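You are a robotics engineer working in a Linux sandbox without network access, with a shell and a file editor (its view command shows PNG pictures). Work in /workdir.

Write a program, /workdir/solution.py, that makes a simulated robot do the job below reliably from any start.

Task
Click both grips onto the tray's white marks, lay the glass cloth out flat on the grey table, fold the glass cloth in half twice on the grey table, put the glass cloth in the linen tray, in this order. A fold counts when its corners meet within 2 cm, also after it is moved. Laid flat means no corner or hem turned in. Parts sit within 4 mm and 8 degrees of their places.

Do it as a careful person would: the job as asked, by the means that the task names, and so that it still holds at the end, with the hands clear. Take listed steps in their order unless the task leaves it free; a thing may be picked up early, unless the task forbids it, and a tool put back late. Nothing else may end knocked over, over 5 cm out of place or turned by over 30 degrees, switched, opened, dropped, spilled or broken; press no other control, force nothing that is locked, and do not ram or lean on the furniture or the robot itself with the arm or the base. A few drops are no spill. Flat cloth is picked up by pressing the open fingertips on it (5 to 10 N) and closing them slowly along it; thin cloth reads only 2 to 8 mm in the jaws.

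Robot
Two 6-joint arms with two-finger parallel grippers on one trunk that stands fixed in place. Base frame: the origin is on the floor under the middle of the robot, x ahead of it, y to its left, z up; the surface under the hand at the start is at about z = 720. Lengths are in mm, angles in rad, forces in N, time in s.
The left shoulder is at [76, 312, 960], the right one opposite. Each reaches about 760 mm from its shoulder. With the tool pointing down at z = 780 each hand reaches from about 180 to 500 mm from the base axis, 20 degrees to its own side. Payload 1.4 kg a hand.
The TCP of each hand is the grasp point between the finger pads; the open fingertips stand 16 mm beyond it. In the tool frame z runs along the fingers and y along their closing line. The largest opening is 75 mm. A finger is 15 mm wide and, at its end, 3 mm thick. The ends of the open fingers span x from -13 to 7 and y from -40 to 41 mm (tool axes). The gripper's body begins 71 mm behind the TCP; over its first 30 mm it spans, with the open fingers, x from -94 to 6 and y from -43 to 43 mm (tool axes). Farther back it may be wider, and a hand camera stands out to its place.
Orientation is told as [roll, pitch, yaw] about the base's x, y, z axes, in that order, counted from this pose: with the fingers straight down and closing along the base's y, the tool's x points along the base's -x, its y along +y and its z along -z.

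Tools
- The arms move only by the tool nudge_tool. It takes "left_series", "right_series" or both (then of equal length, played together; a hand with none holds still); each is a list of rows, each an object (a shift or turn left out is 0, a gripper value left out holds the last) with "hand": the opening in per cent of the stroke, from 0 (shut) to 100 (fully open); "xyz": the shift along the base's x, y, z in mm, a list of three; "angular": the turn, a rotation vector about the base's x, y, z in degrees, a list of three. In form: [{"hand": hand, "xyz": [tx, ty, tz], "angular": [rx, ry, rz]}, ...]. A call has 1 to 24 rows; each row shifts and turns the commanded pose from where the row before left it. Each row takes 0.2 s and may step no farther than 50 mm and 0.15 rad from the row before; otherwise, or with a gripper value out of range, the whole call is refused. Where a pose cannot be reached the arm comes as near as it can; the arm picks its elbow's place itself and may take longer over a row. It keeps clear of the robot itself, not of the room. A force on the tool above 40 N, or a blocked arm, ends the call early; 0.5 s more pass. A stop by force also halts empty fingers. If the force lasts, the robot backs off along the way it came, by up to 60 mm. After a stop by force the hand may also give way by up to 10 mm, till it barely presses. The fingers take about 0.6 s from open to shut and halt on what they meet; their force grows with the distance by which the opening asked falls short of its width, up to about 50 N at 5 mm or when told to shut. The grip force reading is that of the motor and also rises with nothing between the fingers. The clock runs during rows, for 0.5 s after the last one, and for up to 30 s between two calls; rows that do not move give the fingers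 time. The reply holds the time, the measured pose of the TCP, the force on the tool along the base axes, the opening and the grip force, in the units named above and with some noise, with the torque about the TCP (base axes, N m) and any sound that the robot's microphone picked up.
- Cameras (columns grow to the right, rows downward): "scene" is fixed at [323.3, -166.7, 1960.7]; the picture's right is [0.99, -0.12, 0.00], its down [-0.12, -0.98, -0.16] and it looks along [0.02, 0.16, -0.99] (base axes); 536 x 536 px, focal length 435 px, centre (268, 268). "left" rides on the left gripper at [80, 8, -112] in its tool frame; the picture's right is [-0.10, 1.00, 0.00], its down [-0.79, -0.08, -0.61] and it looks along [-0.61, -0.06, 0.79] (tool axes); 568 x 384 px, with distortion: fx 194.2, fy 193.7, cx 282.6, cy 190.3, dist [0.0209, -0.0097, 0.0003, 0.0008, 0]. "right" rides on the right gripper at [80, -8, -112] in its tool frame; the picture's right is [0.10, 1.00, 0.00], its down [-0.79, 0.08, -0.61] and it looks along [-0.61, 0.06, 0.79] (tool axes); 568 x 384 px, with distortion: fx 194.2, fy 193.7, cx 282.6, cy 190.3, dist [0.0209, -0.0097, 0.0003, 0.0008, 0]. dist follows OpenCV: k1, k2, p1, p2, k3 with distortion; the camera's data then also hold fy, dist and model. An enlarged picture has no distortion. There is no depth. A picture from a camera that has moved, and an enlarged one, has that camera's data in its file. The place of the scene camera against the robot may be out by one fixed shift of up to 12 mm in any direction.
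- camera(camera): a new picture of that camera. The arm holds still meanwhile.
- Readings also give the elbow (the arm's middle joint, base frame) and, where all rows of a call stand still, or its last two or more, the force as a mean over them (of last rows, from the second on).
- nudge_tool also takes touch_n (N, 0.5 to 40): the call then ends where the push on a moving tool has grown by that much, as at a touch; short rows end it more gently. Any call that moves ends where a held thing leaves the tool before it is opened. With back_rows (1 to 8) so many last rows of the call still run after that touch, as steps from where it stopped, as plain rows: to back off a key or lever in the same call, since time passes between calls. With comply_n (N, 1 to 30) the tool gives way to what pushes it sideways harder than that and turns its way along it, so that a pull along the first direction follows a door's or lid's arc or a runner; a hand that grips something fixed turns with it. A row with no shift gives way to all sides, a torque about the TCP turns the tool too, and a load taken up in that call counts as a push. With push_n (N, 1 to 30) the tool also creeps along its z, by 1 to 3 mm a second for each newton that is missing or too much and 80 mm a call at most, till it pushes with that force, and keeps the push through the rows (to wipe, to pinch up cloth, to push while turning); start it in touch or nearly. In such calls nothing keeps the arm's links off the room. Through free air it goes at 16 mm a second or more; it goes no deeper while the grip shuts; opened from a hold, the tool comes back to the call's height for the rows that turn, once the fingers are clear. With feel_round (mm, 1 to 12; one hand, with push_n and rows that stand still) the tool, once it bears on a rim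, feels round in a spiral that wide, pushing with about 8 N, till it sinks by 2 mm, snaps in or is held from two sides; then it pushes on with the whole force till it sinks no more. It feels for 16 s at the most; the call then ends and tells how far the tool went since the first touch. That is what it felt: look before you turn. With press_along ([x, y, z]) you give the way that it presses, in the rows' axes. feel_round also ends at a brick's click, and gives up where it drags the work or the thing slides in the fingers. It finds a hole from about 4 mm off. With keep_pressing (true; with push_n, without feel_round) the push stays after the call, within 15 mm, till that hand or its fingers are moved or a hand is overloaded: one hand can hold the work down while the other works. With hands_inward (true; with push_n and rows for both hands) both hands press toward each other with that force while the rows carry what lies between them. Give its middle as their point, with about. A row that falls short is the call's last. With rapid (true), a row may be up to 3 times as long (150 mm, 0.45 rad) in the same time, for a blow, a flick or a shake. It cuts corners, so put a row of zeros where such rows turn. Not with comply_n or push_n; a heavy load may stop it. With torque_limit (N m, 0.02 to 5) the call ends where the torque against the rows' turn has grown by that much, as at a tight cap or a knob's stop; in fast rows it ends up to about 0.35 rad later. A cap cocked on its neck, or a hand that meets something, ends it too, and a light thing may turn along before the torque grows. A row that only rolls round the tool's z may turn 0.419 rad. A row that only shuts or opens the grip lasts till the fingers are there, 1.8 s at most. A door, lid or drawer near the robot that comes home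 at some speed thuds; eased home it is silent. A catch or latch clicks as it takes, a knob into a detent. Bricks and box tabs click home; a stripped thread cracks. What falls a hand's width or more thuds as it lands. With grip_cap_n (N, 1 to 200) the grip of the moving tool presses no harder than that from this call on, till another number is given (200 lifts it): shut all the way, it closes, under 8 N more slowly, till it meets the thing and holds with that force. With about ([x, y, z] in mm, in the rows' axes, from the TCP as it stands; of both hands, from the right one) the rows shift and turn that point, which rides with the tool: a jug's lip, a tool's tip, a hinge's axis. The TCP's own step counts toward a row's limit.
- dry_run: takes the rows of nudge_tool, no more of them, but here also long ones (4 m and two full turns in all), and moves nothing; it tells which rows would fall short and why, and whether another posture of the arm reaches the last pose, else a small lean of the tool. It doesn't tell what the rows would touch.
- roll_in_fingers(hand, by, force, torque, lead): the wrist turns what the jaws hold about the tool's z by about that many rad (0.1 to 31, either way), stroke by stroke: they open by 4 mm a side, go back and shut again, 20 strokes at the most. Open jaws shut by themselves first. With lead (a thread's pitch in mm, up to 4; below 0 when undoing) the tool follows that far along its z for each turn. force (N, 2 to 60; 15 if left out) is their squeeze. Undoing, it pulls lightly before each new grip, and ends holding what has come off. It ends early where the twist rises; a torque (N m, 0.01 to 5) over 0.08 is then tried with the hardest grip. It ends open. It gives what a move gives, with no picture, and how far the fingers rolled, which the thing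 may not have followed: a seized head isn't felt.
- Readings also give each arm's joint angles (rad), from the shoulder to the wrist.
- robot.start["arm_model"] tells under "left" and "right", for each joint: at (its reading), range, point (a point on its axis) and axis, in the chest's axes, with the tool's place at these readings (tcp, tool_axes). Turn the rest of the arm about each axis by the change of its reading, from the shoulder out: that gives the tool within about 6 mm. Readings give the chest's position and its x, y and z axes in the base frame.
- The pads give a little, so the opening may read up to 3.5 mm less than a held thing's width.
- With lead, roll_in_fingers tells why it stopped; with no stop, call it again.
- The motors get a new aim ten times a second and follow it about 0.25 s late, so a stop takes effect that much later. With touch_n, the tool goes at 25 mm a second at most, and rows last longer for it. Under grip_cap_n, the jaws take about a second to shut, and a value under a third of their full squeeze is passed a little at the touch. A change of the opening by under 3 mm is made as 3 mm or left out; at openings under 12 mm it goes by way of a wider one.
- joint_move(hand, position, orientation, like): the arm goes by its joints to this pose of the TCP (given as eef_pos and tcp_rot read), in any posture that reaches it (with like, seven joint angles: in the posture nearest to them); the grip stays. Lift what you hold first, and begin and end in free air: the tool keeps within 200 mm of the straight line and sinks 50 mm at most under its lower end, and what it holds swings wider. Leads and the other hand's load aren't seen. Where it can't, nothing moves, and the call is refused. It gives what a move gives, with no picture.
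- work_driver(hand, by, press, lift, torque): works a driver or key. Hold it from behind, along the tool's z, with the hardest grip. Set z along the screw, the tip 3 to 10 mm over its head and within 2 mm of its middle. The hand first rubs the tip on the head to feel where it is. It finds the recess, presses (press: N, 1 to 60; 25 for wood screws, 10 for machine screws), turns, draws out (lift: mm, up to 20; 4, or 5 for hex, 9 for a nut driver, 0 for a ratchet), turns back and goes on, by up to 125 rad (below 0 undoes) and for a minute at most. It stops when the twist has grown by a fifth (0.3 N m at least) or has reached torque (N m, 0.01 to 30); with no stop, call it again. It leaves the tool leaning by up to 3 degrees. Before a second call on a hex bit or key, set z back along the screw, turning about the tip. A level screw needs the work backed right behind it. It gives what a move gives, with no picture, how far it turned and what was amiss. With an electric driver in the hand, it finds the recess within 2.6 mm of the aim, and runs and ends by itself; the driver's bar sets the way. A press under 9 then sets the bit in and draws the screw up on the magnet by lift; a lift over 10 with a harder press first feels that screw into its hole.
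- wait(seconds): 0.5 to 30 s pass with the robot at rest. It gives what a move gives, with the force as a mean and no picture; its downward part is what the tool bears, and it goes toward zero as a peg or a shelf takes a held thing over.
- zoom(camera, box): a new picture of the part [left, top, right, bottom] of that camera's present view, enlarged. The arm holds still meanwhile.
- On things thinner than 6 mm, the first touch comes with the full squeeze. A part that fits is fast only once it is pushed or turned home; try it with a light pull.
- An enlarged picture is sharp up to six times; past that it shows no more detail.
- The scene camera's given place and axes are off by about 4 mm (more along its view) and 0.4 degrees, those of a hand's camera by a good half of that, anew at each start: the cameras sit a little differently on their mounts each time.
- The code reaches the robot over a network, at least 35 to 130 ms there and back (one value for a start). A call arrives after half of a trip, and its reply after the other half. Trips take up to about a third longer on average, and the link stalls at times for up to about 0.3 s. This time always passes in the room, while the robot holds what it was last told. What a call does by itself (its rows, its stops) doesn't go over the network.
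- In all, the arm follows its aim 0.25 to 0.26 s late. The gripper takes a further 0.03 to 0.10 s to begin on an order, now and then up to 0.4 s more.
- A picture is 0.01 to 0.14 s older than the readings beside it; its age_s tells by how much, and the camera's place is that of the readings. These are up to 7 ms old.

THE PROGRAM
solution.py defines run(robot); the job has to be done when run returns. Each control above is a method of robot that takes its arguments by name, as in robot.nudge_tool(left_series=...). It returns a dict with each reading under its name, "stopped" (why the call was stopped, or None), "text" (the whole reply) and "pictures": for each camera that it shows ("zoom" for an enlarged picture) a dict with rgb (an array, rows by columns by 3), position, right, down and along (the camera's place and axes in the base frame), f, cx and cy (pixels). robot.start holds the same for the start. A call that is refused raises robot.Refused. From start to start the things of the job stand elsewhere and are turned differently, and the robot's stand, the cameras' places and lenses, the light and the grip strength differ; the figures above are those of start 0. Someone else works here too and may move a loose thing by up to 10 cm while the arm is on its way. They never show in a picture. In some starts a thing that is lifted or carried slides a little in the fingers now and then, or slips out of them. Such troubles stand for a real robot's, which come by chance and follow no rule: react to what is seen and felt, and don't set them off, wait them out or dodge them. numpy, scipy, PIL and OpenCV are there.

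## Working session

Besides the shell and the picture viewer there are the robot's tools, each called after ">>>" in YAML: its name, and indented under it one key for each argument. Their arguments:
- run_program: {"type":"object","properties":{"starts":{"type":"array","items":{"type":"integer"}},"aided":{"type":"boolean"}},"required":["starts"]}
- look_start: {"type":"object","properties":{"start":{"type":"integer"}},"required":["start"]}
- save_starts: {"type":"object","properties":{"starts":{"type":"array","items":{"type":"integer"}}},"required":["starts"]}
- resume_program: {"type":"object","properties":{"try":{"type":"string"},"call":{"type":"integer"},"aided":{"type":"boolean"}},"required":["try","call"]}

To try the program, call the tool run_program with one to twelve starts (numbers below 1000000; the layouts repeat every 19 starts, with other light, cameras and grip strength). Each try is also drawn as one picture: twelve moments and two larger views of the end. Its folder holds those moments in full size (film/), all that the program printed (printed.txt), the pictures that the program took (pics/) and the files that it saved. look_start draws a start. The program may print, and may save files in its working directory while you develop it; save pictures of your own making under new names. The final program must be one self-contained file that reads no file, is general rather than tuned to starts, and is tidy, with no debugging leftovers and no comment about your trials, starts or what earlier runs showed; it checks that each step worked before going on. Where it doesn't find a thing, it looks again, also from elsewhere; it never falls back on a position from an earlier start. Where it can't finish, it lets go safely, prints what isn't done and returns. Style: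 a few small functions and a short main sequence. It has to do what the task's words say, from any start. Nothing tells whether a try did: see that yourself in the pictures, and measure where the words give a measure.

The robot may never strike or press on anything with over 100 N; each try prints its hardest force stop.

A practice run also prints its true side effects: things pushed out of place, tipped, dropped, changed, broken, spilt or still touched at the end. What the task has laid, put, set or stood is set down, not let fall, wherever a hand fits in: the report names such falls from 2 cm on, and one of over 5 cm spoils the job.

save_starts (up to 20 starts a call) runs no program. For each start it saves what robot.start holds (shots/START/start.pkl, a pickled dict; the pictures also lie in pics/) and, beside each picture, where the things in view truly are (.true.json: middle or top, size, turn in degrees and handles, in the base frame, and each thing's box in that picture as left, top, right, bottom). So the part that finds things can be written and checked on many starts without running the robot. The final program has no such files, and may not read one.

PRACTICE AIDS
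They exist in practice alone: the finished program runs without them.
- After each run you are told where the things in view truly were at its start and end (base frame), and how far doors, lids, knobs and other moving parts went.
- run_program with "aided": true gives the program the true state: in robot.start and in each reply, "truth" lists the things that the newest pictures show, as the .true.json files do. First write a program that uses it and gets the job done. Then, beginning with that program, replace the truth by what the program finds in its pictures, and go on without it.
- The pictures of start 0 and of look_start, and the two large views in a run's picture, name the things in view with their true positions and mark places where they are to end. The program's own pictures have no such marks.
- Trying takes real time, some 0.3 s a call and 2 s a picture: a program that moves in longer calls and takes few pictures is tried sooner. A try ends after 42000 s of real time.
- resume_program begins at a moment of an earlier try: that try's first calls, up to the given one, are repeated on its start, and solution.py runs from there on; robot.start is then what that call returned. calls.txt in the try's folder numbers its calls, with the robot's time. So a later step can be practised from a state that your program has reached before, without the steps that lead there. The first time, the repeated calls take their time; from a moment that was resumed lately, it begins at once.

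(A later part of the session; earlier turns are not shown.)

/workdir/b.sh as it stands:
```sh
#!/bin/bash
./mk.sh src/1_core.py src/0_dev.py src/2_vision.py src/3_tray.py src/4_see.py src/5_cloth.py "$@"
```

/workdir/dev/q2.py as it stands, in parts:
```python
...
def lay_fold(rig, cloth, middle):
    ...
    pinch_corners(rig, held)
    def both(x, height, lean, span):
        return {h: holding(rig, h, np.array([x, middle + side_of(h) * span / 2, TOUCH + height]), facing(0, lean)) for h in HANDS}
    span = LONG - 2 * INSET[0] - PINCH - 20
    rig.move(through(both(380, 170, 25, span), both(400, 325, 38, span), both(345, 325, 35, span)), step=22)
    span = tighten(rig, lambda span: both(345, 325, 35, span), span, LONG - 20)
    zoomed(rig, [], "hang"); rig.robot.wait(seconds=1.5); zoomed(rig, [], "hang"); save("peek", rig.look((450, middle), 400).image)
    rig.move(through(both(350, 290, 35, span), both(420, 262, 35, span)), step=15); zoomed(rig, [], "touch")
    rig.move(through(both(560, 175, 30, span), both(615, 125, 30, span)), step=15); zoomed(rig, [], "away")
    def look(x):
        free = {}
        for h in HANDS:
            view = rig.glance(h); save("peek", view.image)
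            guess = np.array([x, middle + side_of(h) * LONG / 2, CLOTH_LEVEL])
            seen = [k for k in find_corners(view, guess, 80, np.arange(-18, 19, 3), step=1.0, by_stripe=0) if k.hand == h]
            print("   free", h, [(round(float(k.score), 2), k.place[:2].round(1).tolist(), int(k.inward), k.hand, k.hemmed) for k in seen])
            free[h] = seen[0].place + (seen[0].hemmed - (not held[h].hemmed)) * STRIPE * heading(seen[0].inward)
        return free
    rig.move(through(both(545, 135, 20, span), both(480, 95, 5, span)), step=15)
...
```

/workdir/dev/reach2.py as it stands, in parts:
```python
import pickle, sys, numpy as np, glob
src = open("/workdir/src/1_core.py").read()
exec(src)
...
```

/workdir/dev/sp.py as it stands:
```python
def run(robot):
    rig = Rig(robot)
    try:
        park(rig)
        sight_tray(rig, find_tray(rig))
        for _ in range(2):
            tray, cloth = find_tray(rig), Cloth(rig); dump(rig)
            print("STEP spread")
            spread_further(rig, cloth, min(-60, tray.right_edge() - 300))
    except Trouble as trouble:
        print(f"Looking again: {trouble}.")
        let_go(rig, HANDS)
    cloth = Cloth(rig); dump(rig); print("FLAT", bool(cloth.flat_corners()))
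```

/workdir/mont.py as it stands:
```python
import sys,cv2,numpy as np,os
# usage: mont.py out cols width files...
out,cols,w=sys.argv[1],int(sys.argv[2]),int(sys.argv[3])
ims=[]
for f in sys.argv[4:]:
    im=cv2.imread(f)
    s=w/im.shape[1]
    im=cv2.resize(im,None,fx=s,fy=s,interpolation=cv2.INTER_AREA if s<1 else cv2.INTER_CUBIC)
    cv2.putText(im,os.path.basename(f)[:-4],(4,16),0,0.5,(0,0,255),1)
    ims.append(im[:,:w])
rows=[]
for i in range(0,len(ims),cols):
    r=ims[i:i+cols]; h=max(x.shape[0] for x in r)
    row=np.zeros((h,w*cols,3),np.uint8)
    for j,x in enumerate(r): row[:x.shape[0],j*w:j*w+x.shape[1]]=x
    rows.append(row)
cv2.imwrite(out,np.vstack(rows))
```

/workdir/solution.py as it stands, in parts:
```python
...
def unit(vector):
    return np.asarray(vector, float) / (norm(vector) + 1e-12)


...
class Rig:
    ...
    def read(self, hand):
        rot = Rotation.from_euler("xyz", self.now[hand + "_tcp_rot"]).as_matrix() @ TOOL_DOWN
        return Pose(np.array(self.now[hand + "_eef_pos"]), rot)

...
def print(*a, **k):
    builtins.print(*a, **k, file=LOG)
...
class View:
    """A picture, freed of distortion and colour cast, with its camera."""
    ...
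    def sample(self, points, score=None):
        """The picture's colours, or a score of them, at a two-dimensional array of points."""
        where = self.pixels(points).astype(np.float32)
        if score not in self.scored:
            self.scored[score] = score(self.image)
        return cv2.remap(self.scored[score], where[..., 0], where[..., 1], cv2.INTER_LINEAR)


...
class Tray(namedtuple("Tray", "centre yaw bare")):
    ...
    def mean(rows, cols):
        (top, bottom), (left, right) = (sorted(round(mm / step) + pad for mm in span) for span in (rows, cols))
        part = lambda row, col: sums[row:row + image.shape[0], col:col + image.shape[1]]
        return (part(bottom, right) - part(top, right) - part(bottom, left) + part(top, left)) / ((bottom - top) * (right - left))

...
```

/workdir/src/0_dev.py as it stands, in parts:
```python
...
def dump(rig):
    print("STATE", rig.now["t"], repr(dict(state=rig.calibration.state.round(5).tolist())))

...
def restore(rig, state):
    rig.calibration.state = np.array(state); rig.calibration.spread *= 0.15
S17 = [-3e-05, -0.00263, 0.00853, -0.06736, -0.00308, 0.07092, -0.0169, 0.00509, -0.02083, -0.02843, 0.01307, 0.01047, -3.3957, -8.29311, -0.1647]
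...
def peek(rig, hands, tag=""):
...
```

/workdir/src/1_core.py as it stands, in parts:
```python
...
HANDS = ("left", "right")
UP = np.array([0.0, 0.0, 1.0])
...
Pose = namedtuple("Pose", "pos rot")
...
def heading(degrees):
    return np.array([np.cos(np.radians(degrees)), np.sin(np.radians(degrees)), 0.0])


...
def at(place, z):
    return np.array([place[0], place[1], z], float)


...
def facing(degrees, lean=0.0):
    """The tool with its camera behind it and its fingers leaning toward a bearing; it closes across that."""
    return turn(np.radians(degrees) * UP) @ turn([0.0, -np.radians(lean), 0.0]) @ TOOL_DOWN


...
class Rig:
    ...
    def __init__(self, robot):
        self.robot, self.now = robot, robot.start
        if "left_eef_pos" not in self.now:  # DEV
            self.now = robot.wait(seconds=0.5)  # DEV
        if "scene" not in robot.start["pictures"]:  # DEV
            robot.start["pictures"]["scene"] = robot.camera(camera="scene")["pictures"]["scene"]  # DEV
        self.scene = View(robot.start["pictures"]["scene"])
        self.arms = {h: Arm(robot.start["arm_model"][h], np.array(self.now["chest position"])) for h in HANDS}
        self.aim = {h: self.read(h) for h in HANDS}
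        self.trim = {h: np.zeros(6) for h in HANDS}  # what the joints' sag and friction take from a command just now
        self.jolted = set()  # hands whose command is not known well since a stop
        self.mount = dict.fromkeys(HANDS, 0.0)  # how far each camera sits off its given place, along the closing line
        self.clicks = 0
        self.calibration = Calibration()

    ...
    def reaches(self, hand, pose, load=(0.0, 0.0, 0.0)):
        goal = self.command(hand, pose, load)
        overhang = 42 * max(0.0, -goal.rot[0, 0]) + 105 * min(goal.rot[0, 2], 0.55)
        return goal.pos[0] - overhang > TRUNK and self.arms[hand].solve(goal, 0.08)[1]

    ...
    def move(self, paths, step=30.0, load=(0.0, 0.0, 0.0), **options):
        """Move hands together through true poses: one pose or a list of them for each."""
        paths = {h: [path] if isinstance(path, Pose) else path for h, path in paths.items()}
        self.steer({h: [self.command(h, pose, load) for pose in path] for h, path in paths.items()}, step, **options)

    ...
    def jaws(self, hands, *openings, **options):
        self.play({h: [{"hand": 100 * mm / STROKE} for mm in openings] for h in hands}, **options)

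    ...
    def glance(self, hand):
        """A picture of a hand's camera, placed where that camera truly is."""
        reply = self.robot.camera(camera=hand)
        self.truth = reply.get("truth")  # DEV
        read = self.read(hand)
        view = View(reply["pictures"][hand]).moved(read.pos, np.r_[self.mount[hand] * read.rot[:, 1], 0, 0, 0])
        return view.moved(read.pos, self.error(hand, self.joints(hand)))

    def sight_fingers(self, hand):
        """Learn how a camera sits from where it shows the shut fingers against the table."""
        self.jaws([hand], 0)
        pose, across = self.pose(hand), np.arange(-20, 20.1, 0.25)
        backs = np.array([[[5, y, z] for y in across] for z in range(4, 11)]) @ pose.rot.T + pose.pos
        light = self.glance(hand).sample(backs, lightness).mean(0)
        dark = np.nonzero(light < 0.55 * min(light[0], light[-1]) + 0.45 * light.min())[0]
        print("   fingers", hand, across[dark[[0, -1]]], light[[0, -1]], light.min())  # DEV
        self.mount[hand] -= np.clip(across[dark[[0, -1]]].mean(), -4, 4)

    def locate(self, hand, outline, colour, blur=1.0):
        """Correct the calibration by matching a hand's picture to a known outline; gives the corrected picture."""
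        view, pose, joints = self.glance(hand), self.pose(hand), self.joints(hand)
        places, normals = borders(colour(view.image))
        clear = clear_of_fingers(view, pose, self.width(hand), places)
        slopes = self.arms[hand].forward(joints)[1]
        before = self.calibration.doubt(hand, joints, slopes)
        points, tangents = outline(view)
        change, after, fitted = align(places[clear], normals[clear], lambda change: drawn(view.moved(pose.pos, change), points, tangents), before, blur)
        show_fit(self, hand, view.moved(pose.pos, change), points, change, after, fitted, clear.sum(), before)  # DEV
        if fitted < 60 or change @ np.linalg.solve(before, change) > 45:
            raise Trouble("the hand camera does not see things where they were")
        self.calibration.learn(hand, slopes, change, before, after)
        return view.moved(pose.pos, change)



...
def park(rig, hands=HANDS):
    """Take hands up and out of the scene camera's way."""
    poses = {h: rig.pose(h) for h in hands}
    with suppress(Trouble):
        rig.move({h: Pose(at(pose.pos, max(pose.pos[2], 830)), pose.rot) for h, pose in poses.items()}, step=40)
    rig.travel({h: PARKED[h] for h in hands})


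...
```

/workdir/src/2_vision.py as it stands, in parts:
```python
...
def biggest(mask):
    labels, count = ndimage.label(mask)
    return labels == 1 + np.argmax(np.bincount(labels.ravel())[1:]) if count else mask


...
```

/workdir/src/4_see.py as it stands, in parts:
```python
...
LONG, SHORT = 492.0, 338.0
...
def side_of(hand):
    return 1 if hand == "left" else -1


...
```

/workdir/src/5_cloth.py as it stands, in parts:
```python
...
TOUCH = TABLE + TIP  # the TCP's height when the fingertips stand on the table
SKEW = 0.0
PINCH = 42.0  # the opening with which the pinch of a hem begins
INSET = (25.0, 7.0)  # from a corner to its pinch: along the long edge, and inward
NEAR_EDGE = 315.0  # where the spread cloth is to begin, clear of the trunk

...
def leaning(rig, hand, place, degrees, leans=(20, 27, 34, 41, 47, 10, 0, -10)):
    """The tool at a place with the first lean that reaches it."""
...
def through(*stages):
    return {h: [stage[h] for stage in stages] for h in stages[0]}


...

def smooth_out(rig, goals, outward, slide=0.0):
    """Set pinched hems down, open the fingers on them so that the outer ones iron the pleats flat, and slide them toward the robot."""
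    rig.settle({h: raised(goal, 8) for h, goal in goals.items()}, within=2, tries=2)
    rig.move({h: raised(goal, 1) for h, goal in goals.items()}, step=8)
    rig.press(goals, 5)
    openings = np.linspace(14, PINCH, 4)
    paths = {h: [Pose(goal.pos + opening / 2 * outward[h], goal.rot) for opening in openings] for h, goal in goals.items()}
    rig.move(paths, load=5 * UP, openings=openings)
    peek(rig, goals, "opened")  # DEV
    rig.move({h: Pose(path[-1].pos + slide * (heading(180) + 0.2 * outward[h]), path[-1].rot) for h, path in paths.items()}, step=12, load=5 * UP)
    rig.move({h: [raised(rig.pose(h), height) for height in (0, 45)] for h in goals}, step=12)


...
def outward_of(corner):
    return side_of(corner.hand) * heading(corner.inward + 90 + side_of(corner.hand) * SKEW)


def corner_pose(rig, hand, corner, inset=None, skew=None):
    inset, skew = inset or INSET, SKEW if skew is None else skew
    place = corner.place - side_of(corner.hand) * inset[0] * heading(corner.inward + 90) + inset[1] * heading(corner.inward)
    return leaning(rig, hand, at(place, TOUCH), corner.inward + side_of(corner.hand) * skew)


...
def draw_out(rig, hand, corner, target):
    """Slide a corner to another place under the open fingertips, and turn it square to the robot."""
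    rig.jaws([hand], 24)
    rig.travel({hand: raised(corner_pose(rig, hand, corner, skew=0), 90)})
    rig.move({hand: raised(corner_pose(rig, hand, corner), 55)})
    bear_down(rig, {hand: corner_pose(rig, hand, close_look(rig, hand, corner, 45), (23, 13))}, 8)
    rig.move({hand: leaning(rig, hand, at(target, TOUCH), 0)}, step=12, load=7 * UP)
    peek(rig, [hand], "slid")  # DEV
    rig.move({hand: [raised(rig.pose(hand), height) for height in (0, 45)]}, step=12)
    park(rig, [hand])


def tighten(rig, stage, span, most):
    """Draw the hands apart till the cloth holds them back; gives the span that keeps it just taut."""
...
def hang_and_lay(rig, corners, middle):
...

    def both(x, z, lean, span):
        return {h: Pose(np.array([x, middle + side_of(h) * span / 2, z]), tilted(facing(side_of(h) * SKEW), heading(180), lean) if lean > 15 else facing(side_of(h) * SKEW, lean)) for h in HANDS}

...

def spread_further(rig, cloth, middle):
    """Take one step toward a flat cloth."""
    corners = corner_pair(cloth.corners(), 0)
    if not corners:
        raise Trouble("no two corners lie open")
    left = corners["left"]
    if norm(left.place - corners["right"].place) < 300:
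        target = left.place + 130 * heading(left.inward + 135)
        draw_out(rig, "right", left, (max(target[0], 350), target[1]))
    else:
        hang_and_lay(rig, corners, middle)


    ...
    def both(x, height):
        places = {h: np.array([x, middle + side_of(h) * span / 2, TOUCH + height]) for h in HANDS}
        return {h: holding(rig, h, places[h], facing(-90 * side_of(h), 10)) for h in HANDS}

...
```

```bash
cd /workdir; ./st.py 098 | cut -c1-300; grep FLAT runs/098*/log.txt | tr '\n' ' '; grep -h "fingers\|near" runs/098_start[09]/log.txt | cut -c1-120; python3 mont.py m.png 8 240 $(for s in 0 2 5 9; do ls runs/098_start$s/d*peek.png | tail -7;  ls runs/098_start$s/d*cloth.png | sed -n '$p'; done)
```

```text
098_start0 t 131.0 grips ; spread 0.42 h62 ; spread w2.1 w2.5 0.98 h6
098_start2 t 115.6 grips ; spread 0.41 h63 ; spread w2.3 w0.0 !the corner is no longer there. 0.41 h62
098_start5 t  grips ?
098_start9 t 126.4 grips ; spread 0.42 h54 ; spread w2.4 w2.2 0.92 h18
runs/098_start0/log.txt:FLAT True runs/098_start2/log.txt:FLAT False runs/098_start9/log.txt:FLAT False    fingers left [-3.  13.2] [101.3 146. ] 28.327389
   fingers left [-8.5  2.8] [153.9 168. ] 35.405266
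   fingers right [-4.2  2.8] [170.7 177.4] 39.19093
   fingers right [-10.2   3.8] [149.5 135.1] 31.443756
   near right [(0.96, [-14.0, -73.4], -15, 'left', True), (0.86, [-1.5, -5.3], -21, 'left', True)]
   near right [(0.92, [1.0, -10.1], -27, 'right', True)]
   near right [(0.93, [0.6, 0.6], -27, 'right', True)]
   near left [(0.91, [0.3, -4.5], -3, 'left', True)]
   near left [(0.9, [0.8, -2.8], 0, 'left', True)]
   fingers left [-3.2  6.5] [175.4 177.3] 39.17063
   fingers left [-3.5  5. ] [175.  179.4] 38.333965
   fingers right [-6.8  1.8] [145.4 153.3] 31.21492
   fingers right [-4.  3.] [133.9  60.8] 28.264143
   near right [(0.95, [-16.0, -72.8], -12, 'left', True), (0.86, [-3.1, -4.8], -18, 'left', True)]
   near right [(0.92, [-4.3, -5.1], -27, 'right', True)]
   near right [(0.92, [-0.8, 0.1], -27, 'right', True), (0.69, [39.1, 46.8], -21, 'left', False)]
   near left [(0.88, [-1.1, -5.4], -6, 'left', True)]
   near left [(0.87, [0.5, -2.3], -6, 'left', True)]ls: cannot access 'runs/098_start5/d*peek.png': No such file or directory
ls: cannot access 'runs/098_start5/d*cloth.png': No such file or directory
```

View /workdir/m.png

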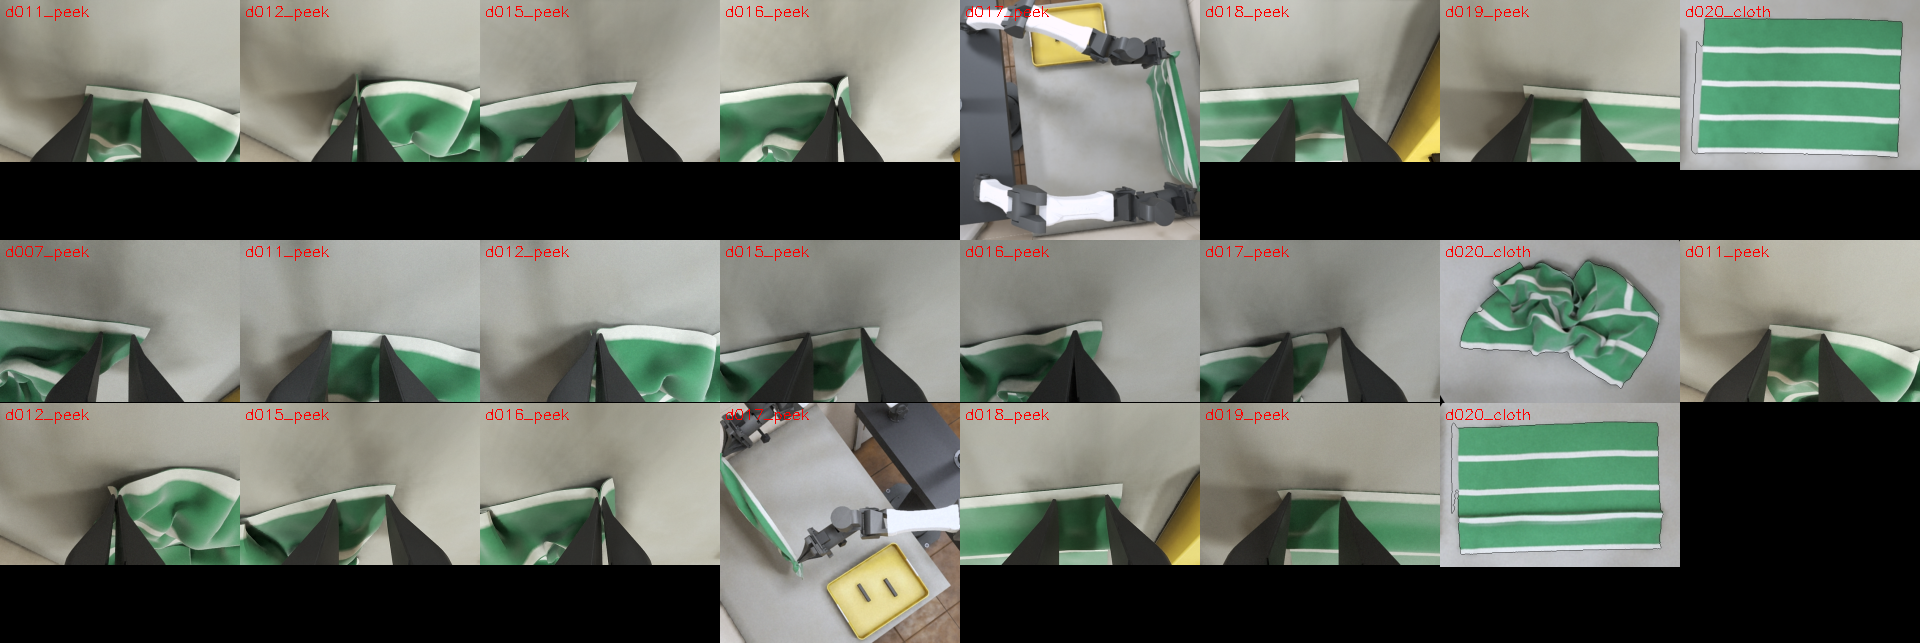

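```bash
cd /workdir; ls runs/098_start0/pics | head -30 | tr '\n' ' '; python3 - <<'EOF'
import glob, cv2, numpy as np
rows=[]
for s in (0,2,5,9):
    fs=[f for f in sorted(glob.glob(f'/workdir/runs/098_start{s}/pics/*.png')) if ('left' in f or 'right' in f) and '000_' not in f]
    ims=[cv2.resize(cv2.imread(f)[95:175,243:323],None,fx=3,fy=3,interpolation=cv2.INTER_CUBIC) for f in fs[0:8:2]]
    ims+= [np.zeros((240,240,3),np.uint8)]*(4-len(ims))
    rows.append(np.hstack(ims))
cv2.imwrite('/workdir/m.png',np.vstack([np.hstack(rows[:2]),np.hstack(rows[2:])]))
EOF
```

```text
000_left.json 000_left.png 000_right.json 000_right.png 000_scene.json 000_scene.png 003_zoom.json 003_zoom.png 004_zoom.json 004_zoom.png 008_left.json 008_left.png 009_left.json 009_left.png 012_left.json 012_left.png 013_left.json 013_left.png 020_right.json 020_right.png 021_right.json 021_right.png 024_right.json 024_right.png 025_right.json 025_right.png 029_zoom.json 029_zoom.png 030_zoom.json 030_zoom.png 
```

View /workdir/m.png

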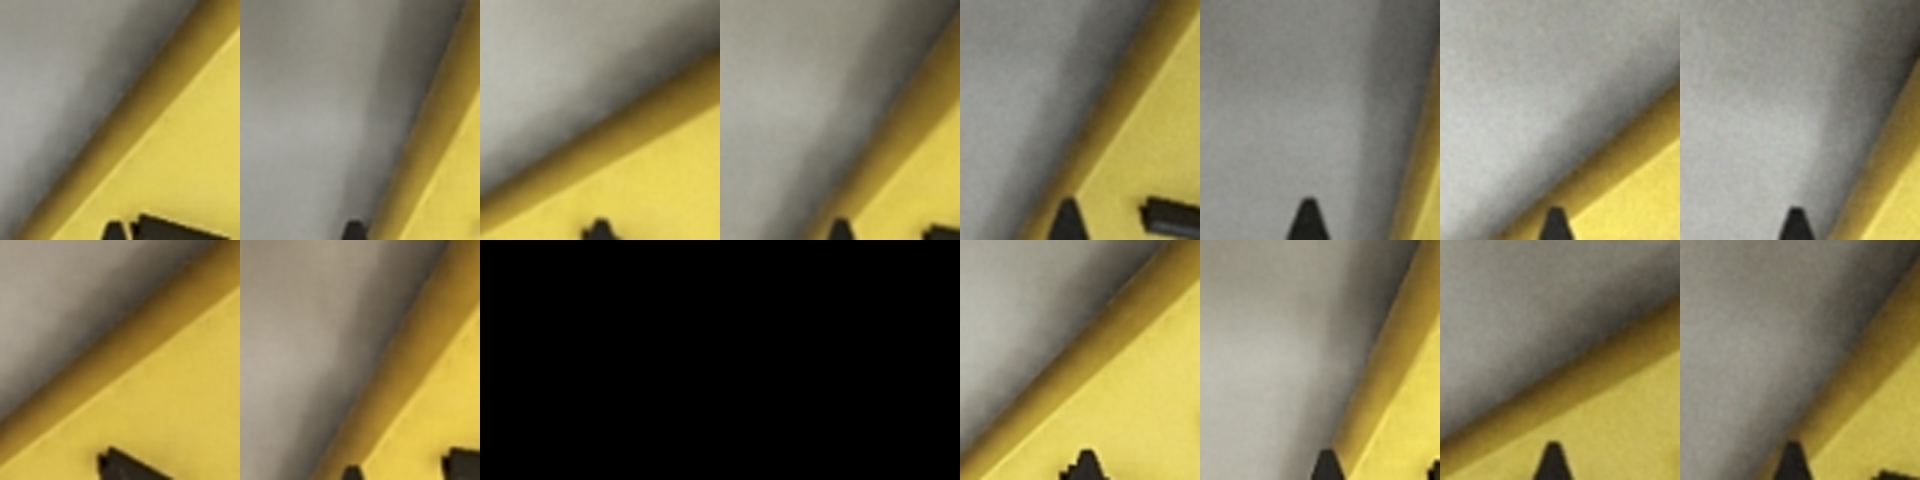

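```bash
cd /workdir; grep -h "peek hang\|span" runs/09[678]*/log.txt | cut -c1-150 | paste - - | cut -c1-190; cat > /tmp/t.py <<'EOF'
import glob, json, cv2, numpy as np, sys
sys.path.insert(0,'/workdir')
src=open('/workdir/solution.py').read()
import os; os.chdir('/tmp'); exec(src)
for s in (0,2,5,9):
    fs=[f for f in sorted(glob.glob(f'/workdir/runs/098_start{s}/pics/*.png')) if ('left' in f or 'right' in f) and '000_' not in f][0:8:2]
    for f in fs:
        j=json.load(open(f[:-4]+'.json')); j['rgb']=cv2.imread(f)[:,:,::-1].copy()
        if 'f' not in j: print_=builtins.print(j.keys())
        v=View(j); hand='left' if 'left' in f else 'right'; sg=1 if hand=='left' else -1
        ax=np.array([[-0.10*sg,1,0],[-0.79,-0.08*sg,-0.61],[-0.61,-0.06*sg,0.79]]).T
        rot=v.axes@np.linalg.inv(ax); u,_,w=np.linalg.svd(rot); rot=u@w
        pos=v.centre-rot@np.array([80,8*sg,-112])
        tip=pos+rot@np.array([7,0,16.]); 
        right=rot[:,1]; down=np.cross(unit(tip-v.centre),right)
        steps=np.arange(-12,12.1,.25)
        pts=tip+steps[:,None,None]*down+steps[None,:,None]*right
        b=v.sample(pts).max(-1); dark=b<np.sqrt(np.percentile(b,2)*np.median(b))
        top=np.argmax(dark.sum(1)>8); rows=dark[top+6:top+18]
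        builtins.print(s,hand,'top',steps[top],'mid',(rows*steps).sum()/rows.sum(),'w',rows.sum(1).mean()/4, np.percentile(b,2),np.median(b))
EOF
python3 /tmp/t.py
```

```text
   span 435.0 419.8	   peek hang [] c0 [ 717   65 1036] 0-3 [ -5 446 -19] 1-2 [ 11 452  84] 0-1 [-45 -23 190] 3-2 [-29 -17 293]
   span 459.0 440.0	   peek hang [] c0 [ 732   84 1040] 0-3 [-24 434 -19] 1-2 [-13 481  24] 0-1 [-31 -36 220] 3-2 [-20  11 263]
   span 435.0 419.7	   peek hang [] c0 [ 734  157 1052] 0-3 [-11 431 -13] 1-2 [ 34 481   3] 0-1 [-39 -14 273] 3-2 [  6  36 289]
   span 459.0 438.3	   peek hang [] c0 [ 677   33 1054] 0-3 [-22 463   2] 1-2 [ 26 482 -37] 0-1 [-49  27 261] 3-2 [ -1  46 222]
   span 432.0 417.1	   peek hang [] c0 [ 729   47 1030] 0-3 [ 10 412 -28] 1-2 [  9 470  20] 0-1 [-32 -32 236] 3-2 [-33  26 284]
   span 456.0 435.7	   peek hang [] c0 [ 739   51 1045] 0-3 [ 11 426 -45] 1-2 [ -6 474 -35] 0-1 [-31  -4 251] 3-2 [-48  44 261]
   span 456.0 434.8	   peek hang [] c0 [ 730   81 1047] 0-3 [-13 424 -26] 1-2 [-12 471  23] 0-1 [-34 -29 226] 3-2 [-33  18 275]
   span 456.0 437.1	   peek hang [] c0 [ 691   16 1050] 0-3 [-28 448 -19] 1-2 [ -4 484  -9] 0-1 [-33  -8 255] 3-2 [ -9  28 265]
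   span 440.0 421.4	   peek hang [] c0 [ 728   53 1038] 0-3 [ -4 428  -9] 1-2 [-39 446  -1] 0-1 [-34  -4 241] 3-2 [-69  14 249]
   span 428.0 413.4	   peek hang [] c0 [ 690   12 1046] 0-3 [-17 430 -11] 1-2 [-11 466  -3] 0-1 [-35  -8 249] 3-2 [-29  28 257]
0 left top -12.0 mid -10.928977272727273 w 1.8333333333333333 38.27321 197.98154
0 left top 4.0 mid -0.7738095238095238 w 5.6875 34.849293 121.355606
0 right top 4.25 mid 0.17028985507246377 w 7.1875 41.66307 215.37968
0 right top 4.25 mid 0.4095982142857143 w 4.666666666666667 34.47871 110.320465
2 left top -1.0 mid -2.2088607594936707 w 4.9375 32.271687 116.70204
2 left top -1.25 mid -1.9723360655737705 w 5.083333333333333 29.330477 146.02362
2 right top 1.0 mid -1.1813063063063063 w 4.625 44.84691 131.91452
2 right top 1.25 mid -0.7705761316872428 w 5.0625 32.602062 141.68951
5 left top 1.25 mid 0.16815144766146994 w 9.354166666666666 38.41245 191.79514
5 left top 5.75 mid -1.7922077922077921 w 4.8125 38.978607 116.02294
9 left top 2.0 mid 1.9291808873720135 w 6.104166666666667 41.59423 216.89012
9 left top 1.5 mid 2.3775933609958506 w 5.020833333333333 39.028507 133.18367
9 right top -12.0 mid -11.63888888888889 w 0.1875 32.981884 177.95537
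9 right top -0.25 mid -2.0775862068965516 w 4.833333333333333 29.173784 100.581154
```

```bash
cd /workdir; python3 - <<'EOF'
s = open('/workdir/src/1_core.py').read()
s = s.replace('''        self.mount = dict.fromkeys(HANDS, 0.0)  # how far each camera sits off its given place, along the closing line
''', '''        self.mount = {h: np.zeros(3) for h in HANDS}  # how far each camera sits off its given place, in tool axes
''')
s = s.replace("np.r_[self.mount[hand] * read.rot[:, 1], 0, 0, 0]", "np.r_[read.rot @ self.mount[hand], 0, 0, 0]")
a = s.index('    def sight_fingers'); b = s.index('    def locate')
s = s[:a] + '''    def sight_fingers(self, hand):
        """Learn how a camera sits on its hand from where it shows the tip of the shut fingers."""
        self.jaws([hand], 0)
        view, pose, steps = self.glance(hand), self.pose(hand), np.arange(-12, 12.1, 0.25)
        tip, across = pose.pos + pose.rot @ [5.0, 0.0, 15.3], pose.rot[:, 1]
        down = np.cross(unit(tip - view.centre), across)
        light = view.sample(tip + steps[:, None, None] * down + steps[None, :, None] * across).max(-1)
        dark = biggest(light < np.sqrt(np.percentile(light, 2) * np.median(light)))
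        top = np.argmax(dark.sum(1) > 8)
        end = dark[top + 6:top + 18]
        print("   fingers", hand, steps[top], (end * steps).sum() / end.sum(), end.sum() / 48)  # DEV
        if abs(steps[top]) < 7 and 3.5 < end.sum() / 48 < 6.5:
            self.mount[hand] -= (steps[top] * down + (end * steps).sum() / end.sum() * across) @ pose.rot

''' + s[b:]
open('/workdir/src/1_core.py','w').write(s)
s = open('/workdir/src/0_dev.py').read()
s = s.replace('''repr(dict(state=rig.calibration.state.round(5).tolist()))''', '''repr(dict(state=np.r_[rig.calibration.state, rig.mount["left"], rig.mount["right"]].round(5).tolist()))''')
s = s.replace('''    rig.calibration.state = np.array(state); rig.calibration.spread *= 0.15''', '''    rig.calibration.state = np.array(state[:15]); rig.calibration.spread *= 0.15
    if len(state) > 15: rig.mount = {"left": np.array(state[15:18]), "right": np.array(state[18:21])}''')
open('/workdir/src/0_dev.py','w').write(s)
s = open('/workdir/src/5_cloth.py').read()
s = s.replace('''NEAR_EDGE = 315.0''', '''NEAR_EDGE = 285.0''')
s = s.replace('''def smooth_out(rig, goals, outward, slide=0.0):
    """Set pinched hems down, open the fingers on them so that the outer ones iron the pleats flat, and slide them toward the robot."""''', '''def smooth_out(rig, goals, outward):
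    """Set pinched hems down, and open the fingers on them so that the outer ones iron the pleats flat."""''')
s = s.replace('''    rig.move({h: Pose(path[-1].pos + slide * (heading(180) + 0.2 * outward[h]), path[-1].rot) for h, path in paths.items()}, step=12, load=5 * UP)
''', '')
a = s.index('    def both(x, z, lean, span)'); b = s.index('def spread_further')
s = s[:a] + '''    def both(x, height, lean, span):
        return {h: Pose(np.array([x, middle + side_of(h) * span / 2, TOUCH + height]), facing(0, lean)) for h in HANDS}

    def furthest(xs, height, lean):
        return next(x for x in xs if all(rig.reaches(h, pose) for h, pose in both(x, height, lean, span).items()))

    span = LONG - 2 * INSET[0] - PINCH - 20
    far, end = furthest(range(720, 400, -10), SHORT, 82) - 8, furthest(range(int(NEAR_EDGE), 400, 5), 0, 0) + INSET[1]
    rig.move(through(both(430, 170, 45, span - 15), both(540, SHORT, 68, span), both(far, SHORT, 82, span)), step=25)
    span = tighten(rig, lambda span: both(far, SHORT, 82, span), span, LONG - 20)
    peek(rig, [], f"hang {far} {end}")  # DEV
    rig.move(through(both(far, SHORT - 35, 80, span), both(end + 90, 90, 30, span), both(end + 5, 30, 3, span), both(end, 18, 0, span)), step=20)
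    smooth_out(rig, both(end + 2, 0, 0, span), {h: side_of(h) * heading(90) for h in HANDS})
    park(rig)


''' + s[b:]
s = s.replace("SKEW = 0.0\n", "").replace(" + side_of(corner.hand) * SKEW", "").replace(", skew=0", "")
s = s.replace('''def corner_pose(rig, hand, corner, inset=None, skew=None):
    inset, skew = inset or INSET, SKEW if skew is None else skew
    place = corner.place - side_of(corner.hand) * inset[0] * heading(corner.inward + 90) + inset[1] * heading(corner.inward)
    return leaning(rig, hand, at(place, TOUCH), corner.inward + side_of(corner.hand) * skew)
''', '''def corner_pose(rig, hand, corner, inset=INSET):
    return leaning(rig, hand, at(corner.place - inset[0] * outward_of(corner) + inset[1] * heading(corner.inward), TOUCH), corner.inward)
''')
s = s.replace("INSET = (25.0, 7.0)", "INSET = (24.0, 7.0)")
open('/workdir/src/5_cloth.py','w').write(s)
EOF
grep -n SKEW src/5_cloth.py; ./b.sh dev/sp.py
```

```text
built
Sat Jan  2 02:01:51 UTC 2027
```

>>> run_program:
  starts: [2,5,9,12]
  aided: true

```text
start 2: the program ran to its end; ended at 129 s after 113 calls; force stops 0; side effects: none; picture: runs/099_start2/film.png
truly, at the start (base frame, mm): linen tray middle [405.0, 291.0, 740.0], turned -80.0 degrees; tray grip middle [352.0, 303.0, 736.0], turned -80.0 degrees; tray grip middle [457.0, 280.0, 736.0], turned -80.0 degrees; glass cloth middle [439.0, -218.0, 738.0], its own corners [[384.0, -104.0, 721.0], [526.0, -128.0, 721.0], [432.0, -250.0, 743.0], [275.0, -310.0, 722.0]], 30% lying open; grey table top [547.0, -11.0, 720.0], turned -90.0 degrees; linen tray top [405.0, 291.0, 725.0], turned 10.0 degrees
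truly, at the end (base frame, mm): linen tray middle [405.0, 291.0, 740.0], turned -80.0 degrees; tray grip middle [352.0, 303.0, 736.0], turned -80.0 degrees; tray grip middle [457.0, 280.0, 736.0], turned -80.0 degrees; glass cloth middle [456.0, -152.0, 721.0], its own corners [[283.0, 89.0, 721.0], [612.0, 92.0, 722.0], [625.0, -396.0, 721.0], [295.0, -399.0, 721.0]], 99% lying open; grey table top [547.0, -11.0, 720.0], turned -90.0 degrees; linen tray top [405.0, 291.0, 725.0], turned 10.0 degrees

start 5: the program ran to its end; ended at 130 s after 113 calls; force stops 0; side effects: none; picture: runs/099_start5/film.png
truly, at the start (base frame, mm): linen tray middle [447.0, 250.0, 740.0], turned -99.0 degrees; tray grip middle [401.0, 278.0, 736.0], turned -99.0 degrees; tray grip middle [493.0, 222.0, 736.0], turned -99.0 degrees; glass cloth middle [489.0, -268.0, 738.0], its own corners [[434.0, -154.0, 721.0], [576.0, -178.0, 721.0], [482.0, -300.0, 743.0], [325.0, -360.0, 722.0]], 30% lying open; grey table top [597.0, -61.0, 720.0], turned -90.0 degrees; linen tray top [447.0, 250.0, 725.0], turned -9.0 degrees
truly, at the end (base frame, mm): linen tray middle [447.0, 250.0, 740.0], turned -99.0 degrees; tray grip middle [401.0, 278.0, 736.0], turned -99.0 degrees; tray grip middle [493.0, 222.0, 736.0], turned -99.0 degrees; glass cloth middle [453.0, -190.0, 721.0], its own corners [[274.0, 47.0, 721.0], [606.0, 55.0, 722.0], [625.0, -430.0, 721.0], [299.0, -441.0, 721.0]], 98% lying open; grey table top [597.0, -61.0, 720.0], turned -90.0 degrees; linen tray top [447.0, 250.0, 725.0], turned -9.0 degrees

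start 9: the program ran to its end; ended at 127 s after 117 calls; force stops 0; side effects: none; picture: runs/099_start9/film.png
truly, at the start (base frame, mm): linen tray middle [505.0, 218.0, 740.0], turned -92.0 degrees; tray grip middle [456.0, 240.0, 736.0], turned -92.0 degrees; tray grip middle [555.0, 196.0, 736.0], turned -92.0 degrees; glass cloth middle [539.0, -318.0, 738.0], its own corners [[484.0, -204.0, 721.0], [626.0, -228.0, 721.0], [532.0, -350.0, 743.0], [375.0, -410.0, 722.0]], 30% lying open; grey table top [647.0, -111.0, 720.0], turned -90.0 degrees; linen tray top [505.0, 218.0, 725.0], turned -2.0 degrees
truly, at the end (base frame, mm): linen tray middle [505.0, 218.0, 740.0], turned -92.0 degrees; tray grip middle [456.0, 240.0, 736.0], turned -92.0 degrees; tray grip middle [555.0, 196.0, 736.0], turned -92.0 degrees; glass cloth middle [456.0, -211.0, 721.0], its own corners [[281.0, 29.0, 721.0], [615.0, 31.0, 722.0], [624.0, -455.0, 721.0], [297.0, -457.0, 721.0]], 97% lying open; grey table top [647.0, -111.0, 720.0], turned -90.0 degrees; linen tray top [505.0, 218.0, 725.0], turned -2.0 degrees

start 12: the program ran to its end; ended at 127 s after 112 calls; force stops 0; side effects: none; picture: runs/099_start12/film.png
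truly, at the start (base frame, mm): linen tray middle [499.0, 259.0, 740.0], turned -95.0 degrees; tray grip middle [451.0, 283.0, 736.0], turned -95.0 degrees; tray grip middle [547.0, 234.0, 736.0], turned -95.0 degrees; glass cloth middle [539.0, -268.0, 738.0], its own corners [[484.0, -154.0, 721.0], [626.0, -178.0, 721.0], [532.0, -300.0, 743.0], [375.0, -360.0, 722.0]], 30% lying open; grey table top [647.0, -61.0, 720.0], turned -90.0 degrees; linen tray top [499.0, 259.0, 725.0], turned -5.0 degrees
truly, at the end (base frame, mm): linen tray middle [499.0, 259.0, 740.0], turned -95.0 degrees; tray grip middle [451.0, 283.0, 736.0], turned -95.0 degrees; tray grip middle [547.0, 234.0, 736.0], turned -95.0 degrees; glass cloth middle [449.0, -176.0, 721.0], its own corners [[277.0, 62.0, 721.0], [609.0, 65.0, 722.0], [615.0, -420.0, 721.0], [288.0, -421.0, 721.0]], 98% lying open; grey table top [647.0, -61.0, 720.0], turned -90.0 degrees; linen tray top [499.0, 259.0, 725.0], turned -5.0 degrees
```

```bash
cd /workdir; ./st.py 099 | cut -c1-300; grep FLAT runs/099*/log.txt | tr '\n' ' '; grep -h "fingers" runs/099_start*/log.txt | awk '{printf "%s %.1f %.1f %.1f | ", $2,$3,$4,$5}'; python3 mont.py m.png 7 270 $(for s in 2 5 9 12; do ls runs/099_start$s/d*peek.png | tail -7 | sed 5d;  ls runs/099_start$s/d*cloth.png | sed -n '$p'; done)
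```

```text
099_start2 t 128.5 grips ; spread 0.42 h54 ; spread w1.9 w2.7 0.99 h8
099_start5 t 129.2 grips ; spread 0.42 h54 ; spread w1.4 w2.0 0.98 h9
099_start9 t 126.7 grips ; spread 0.42 h62 ; spread w1.9 w2.2 0.97 h10
099_start12 t 127.0 grips ; spread 0.42 h62 ; spread w1.9 w2.2 0.98 h11
runs/099_start12/log.txt:FLAT True runs/099_start2/log.txt:FLAT True runs/099_start5/log.txt:FLAT True runs/099_start9/log.txt:FLAT True left -1.5 -3.6 12.8 | left -1.8 2.7 4.5 | right 1.2 0.2 4.9 | right 0.2 -0.4 4.4 | left -3.0 -3.3 5.0 | left 0.2 0.2 5.2 | right -0.8 -1.1 4.6 | right 0.2 0.8 5.2 | left -0.2 0.1 9.8 | left 4.8 -1.8 4.8 | right 0.5 1.7 5.6 | right 0.2 1.0 4.8 | left 0.0 2.3 6.2 | left -0.5 0.3 4.9 | right -2.5 -2.5 4.8 | right -0.2 -0.5 4.8 | 
```

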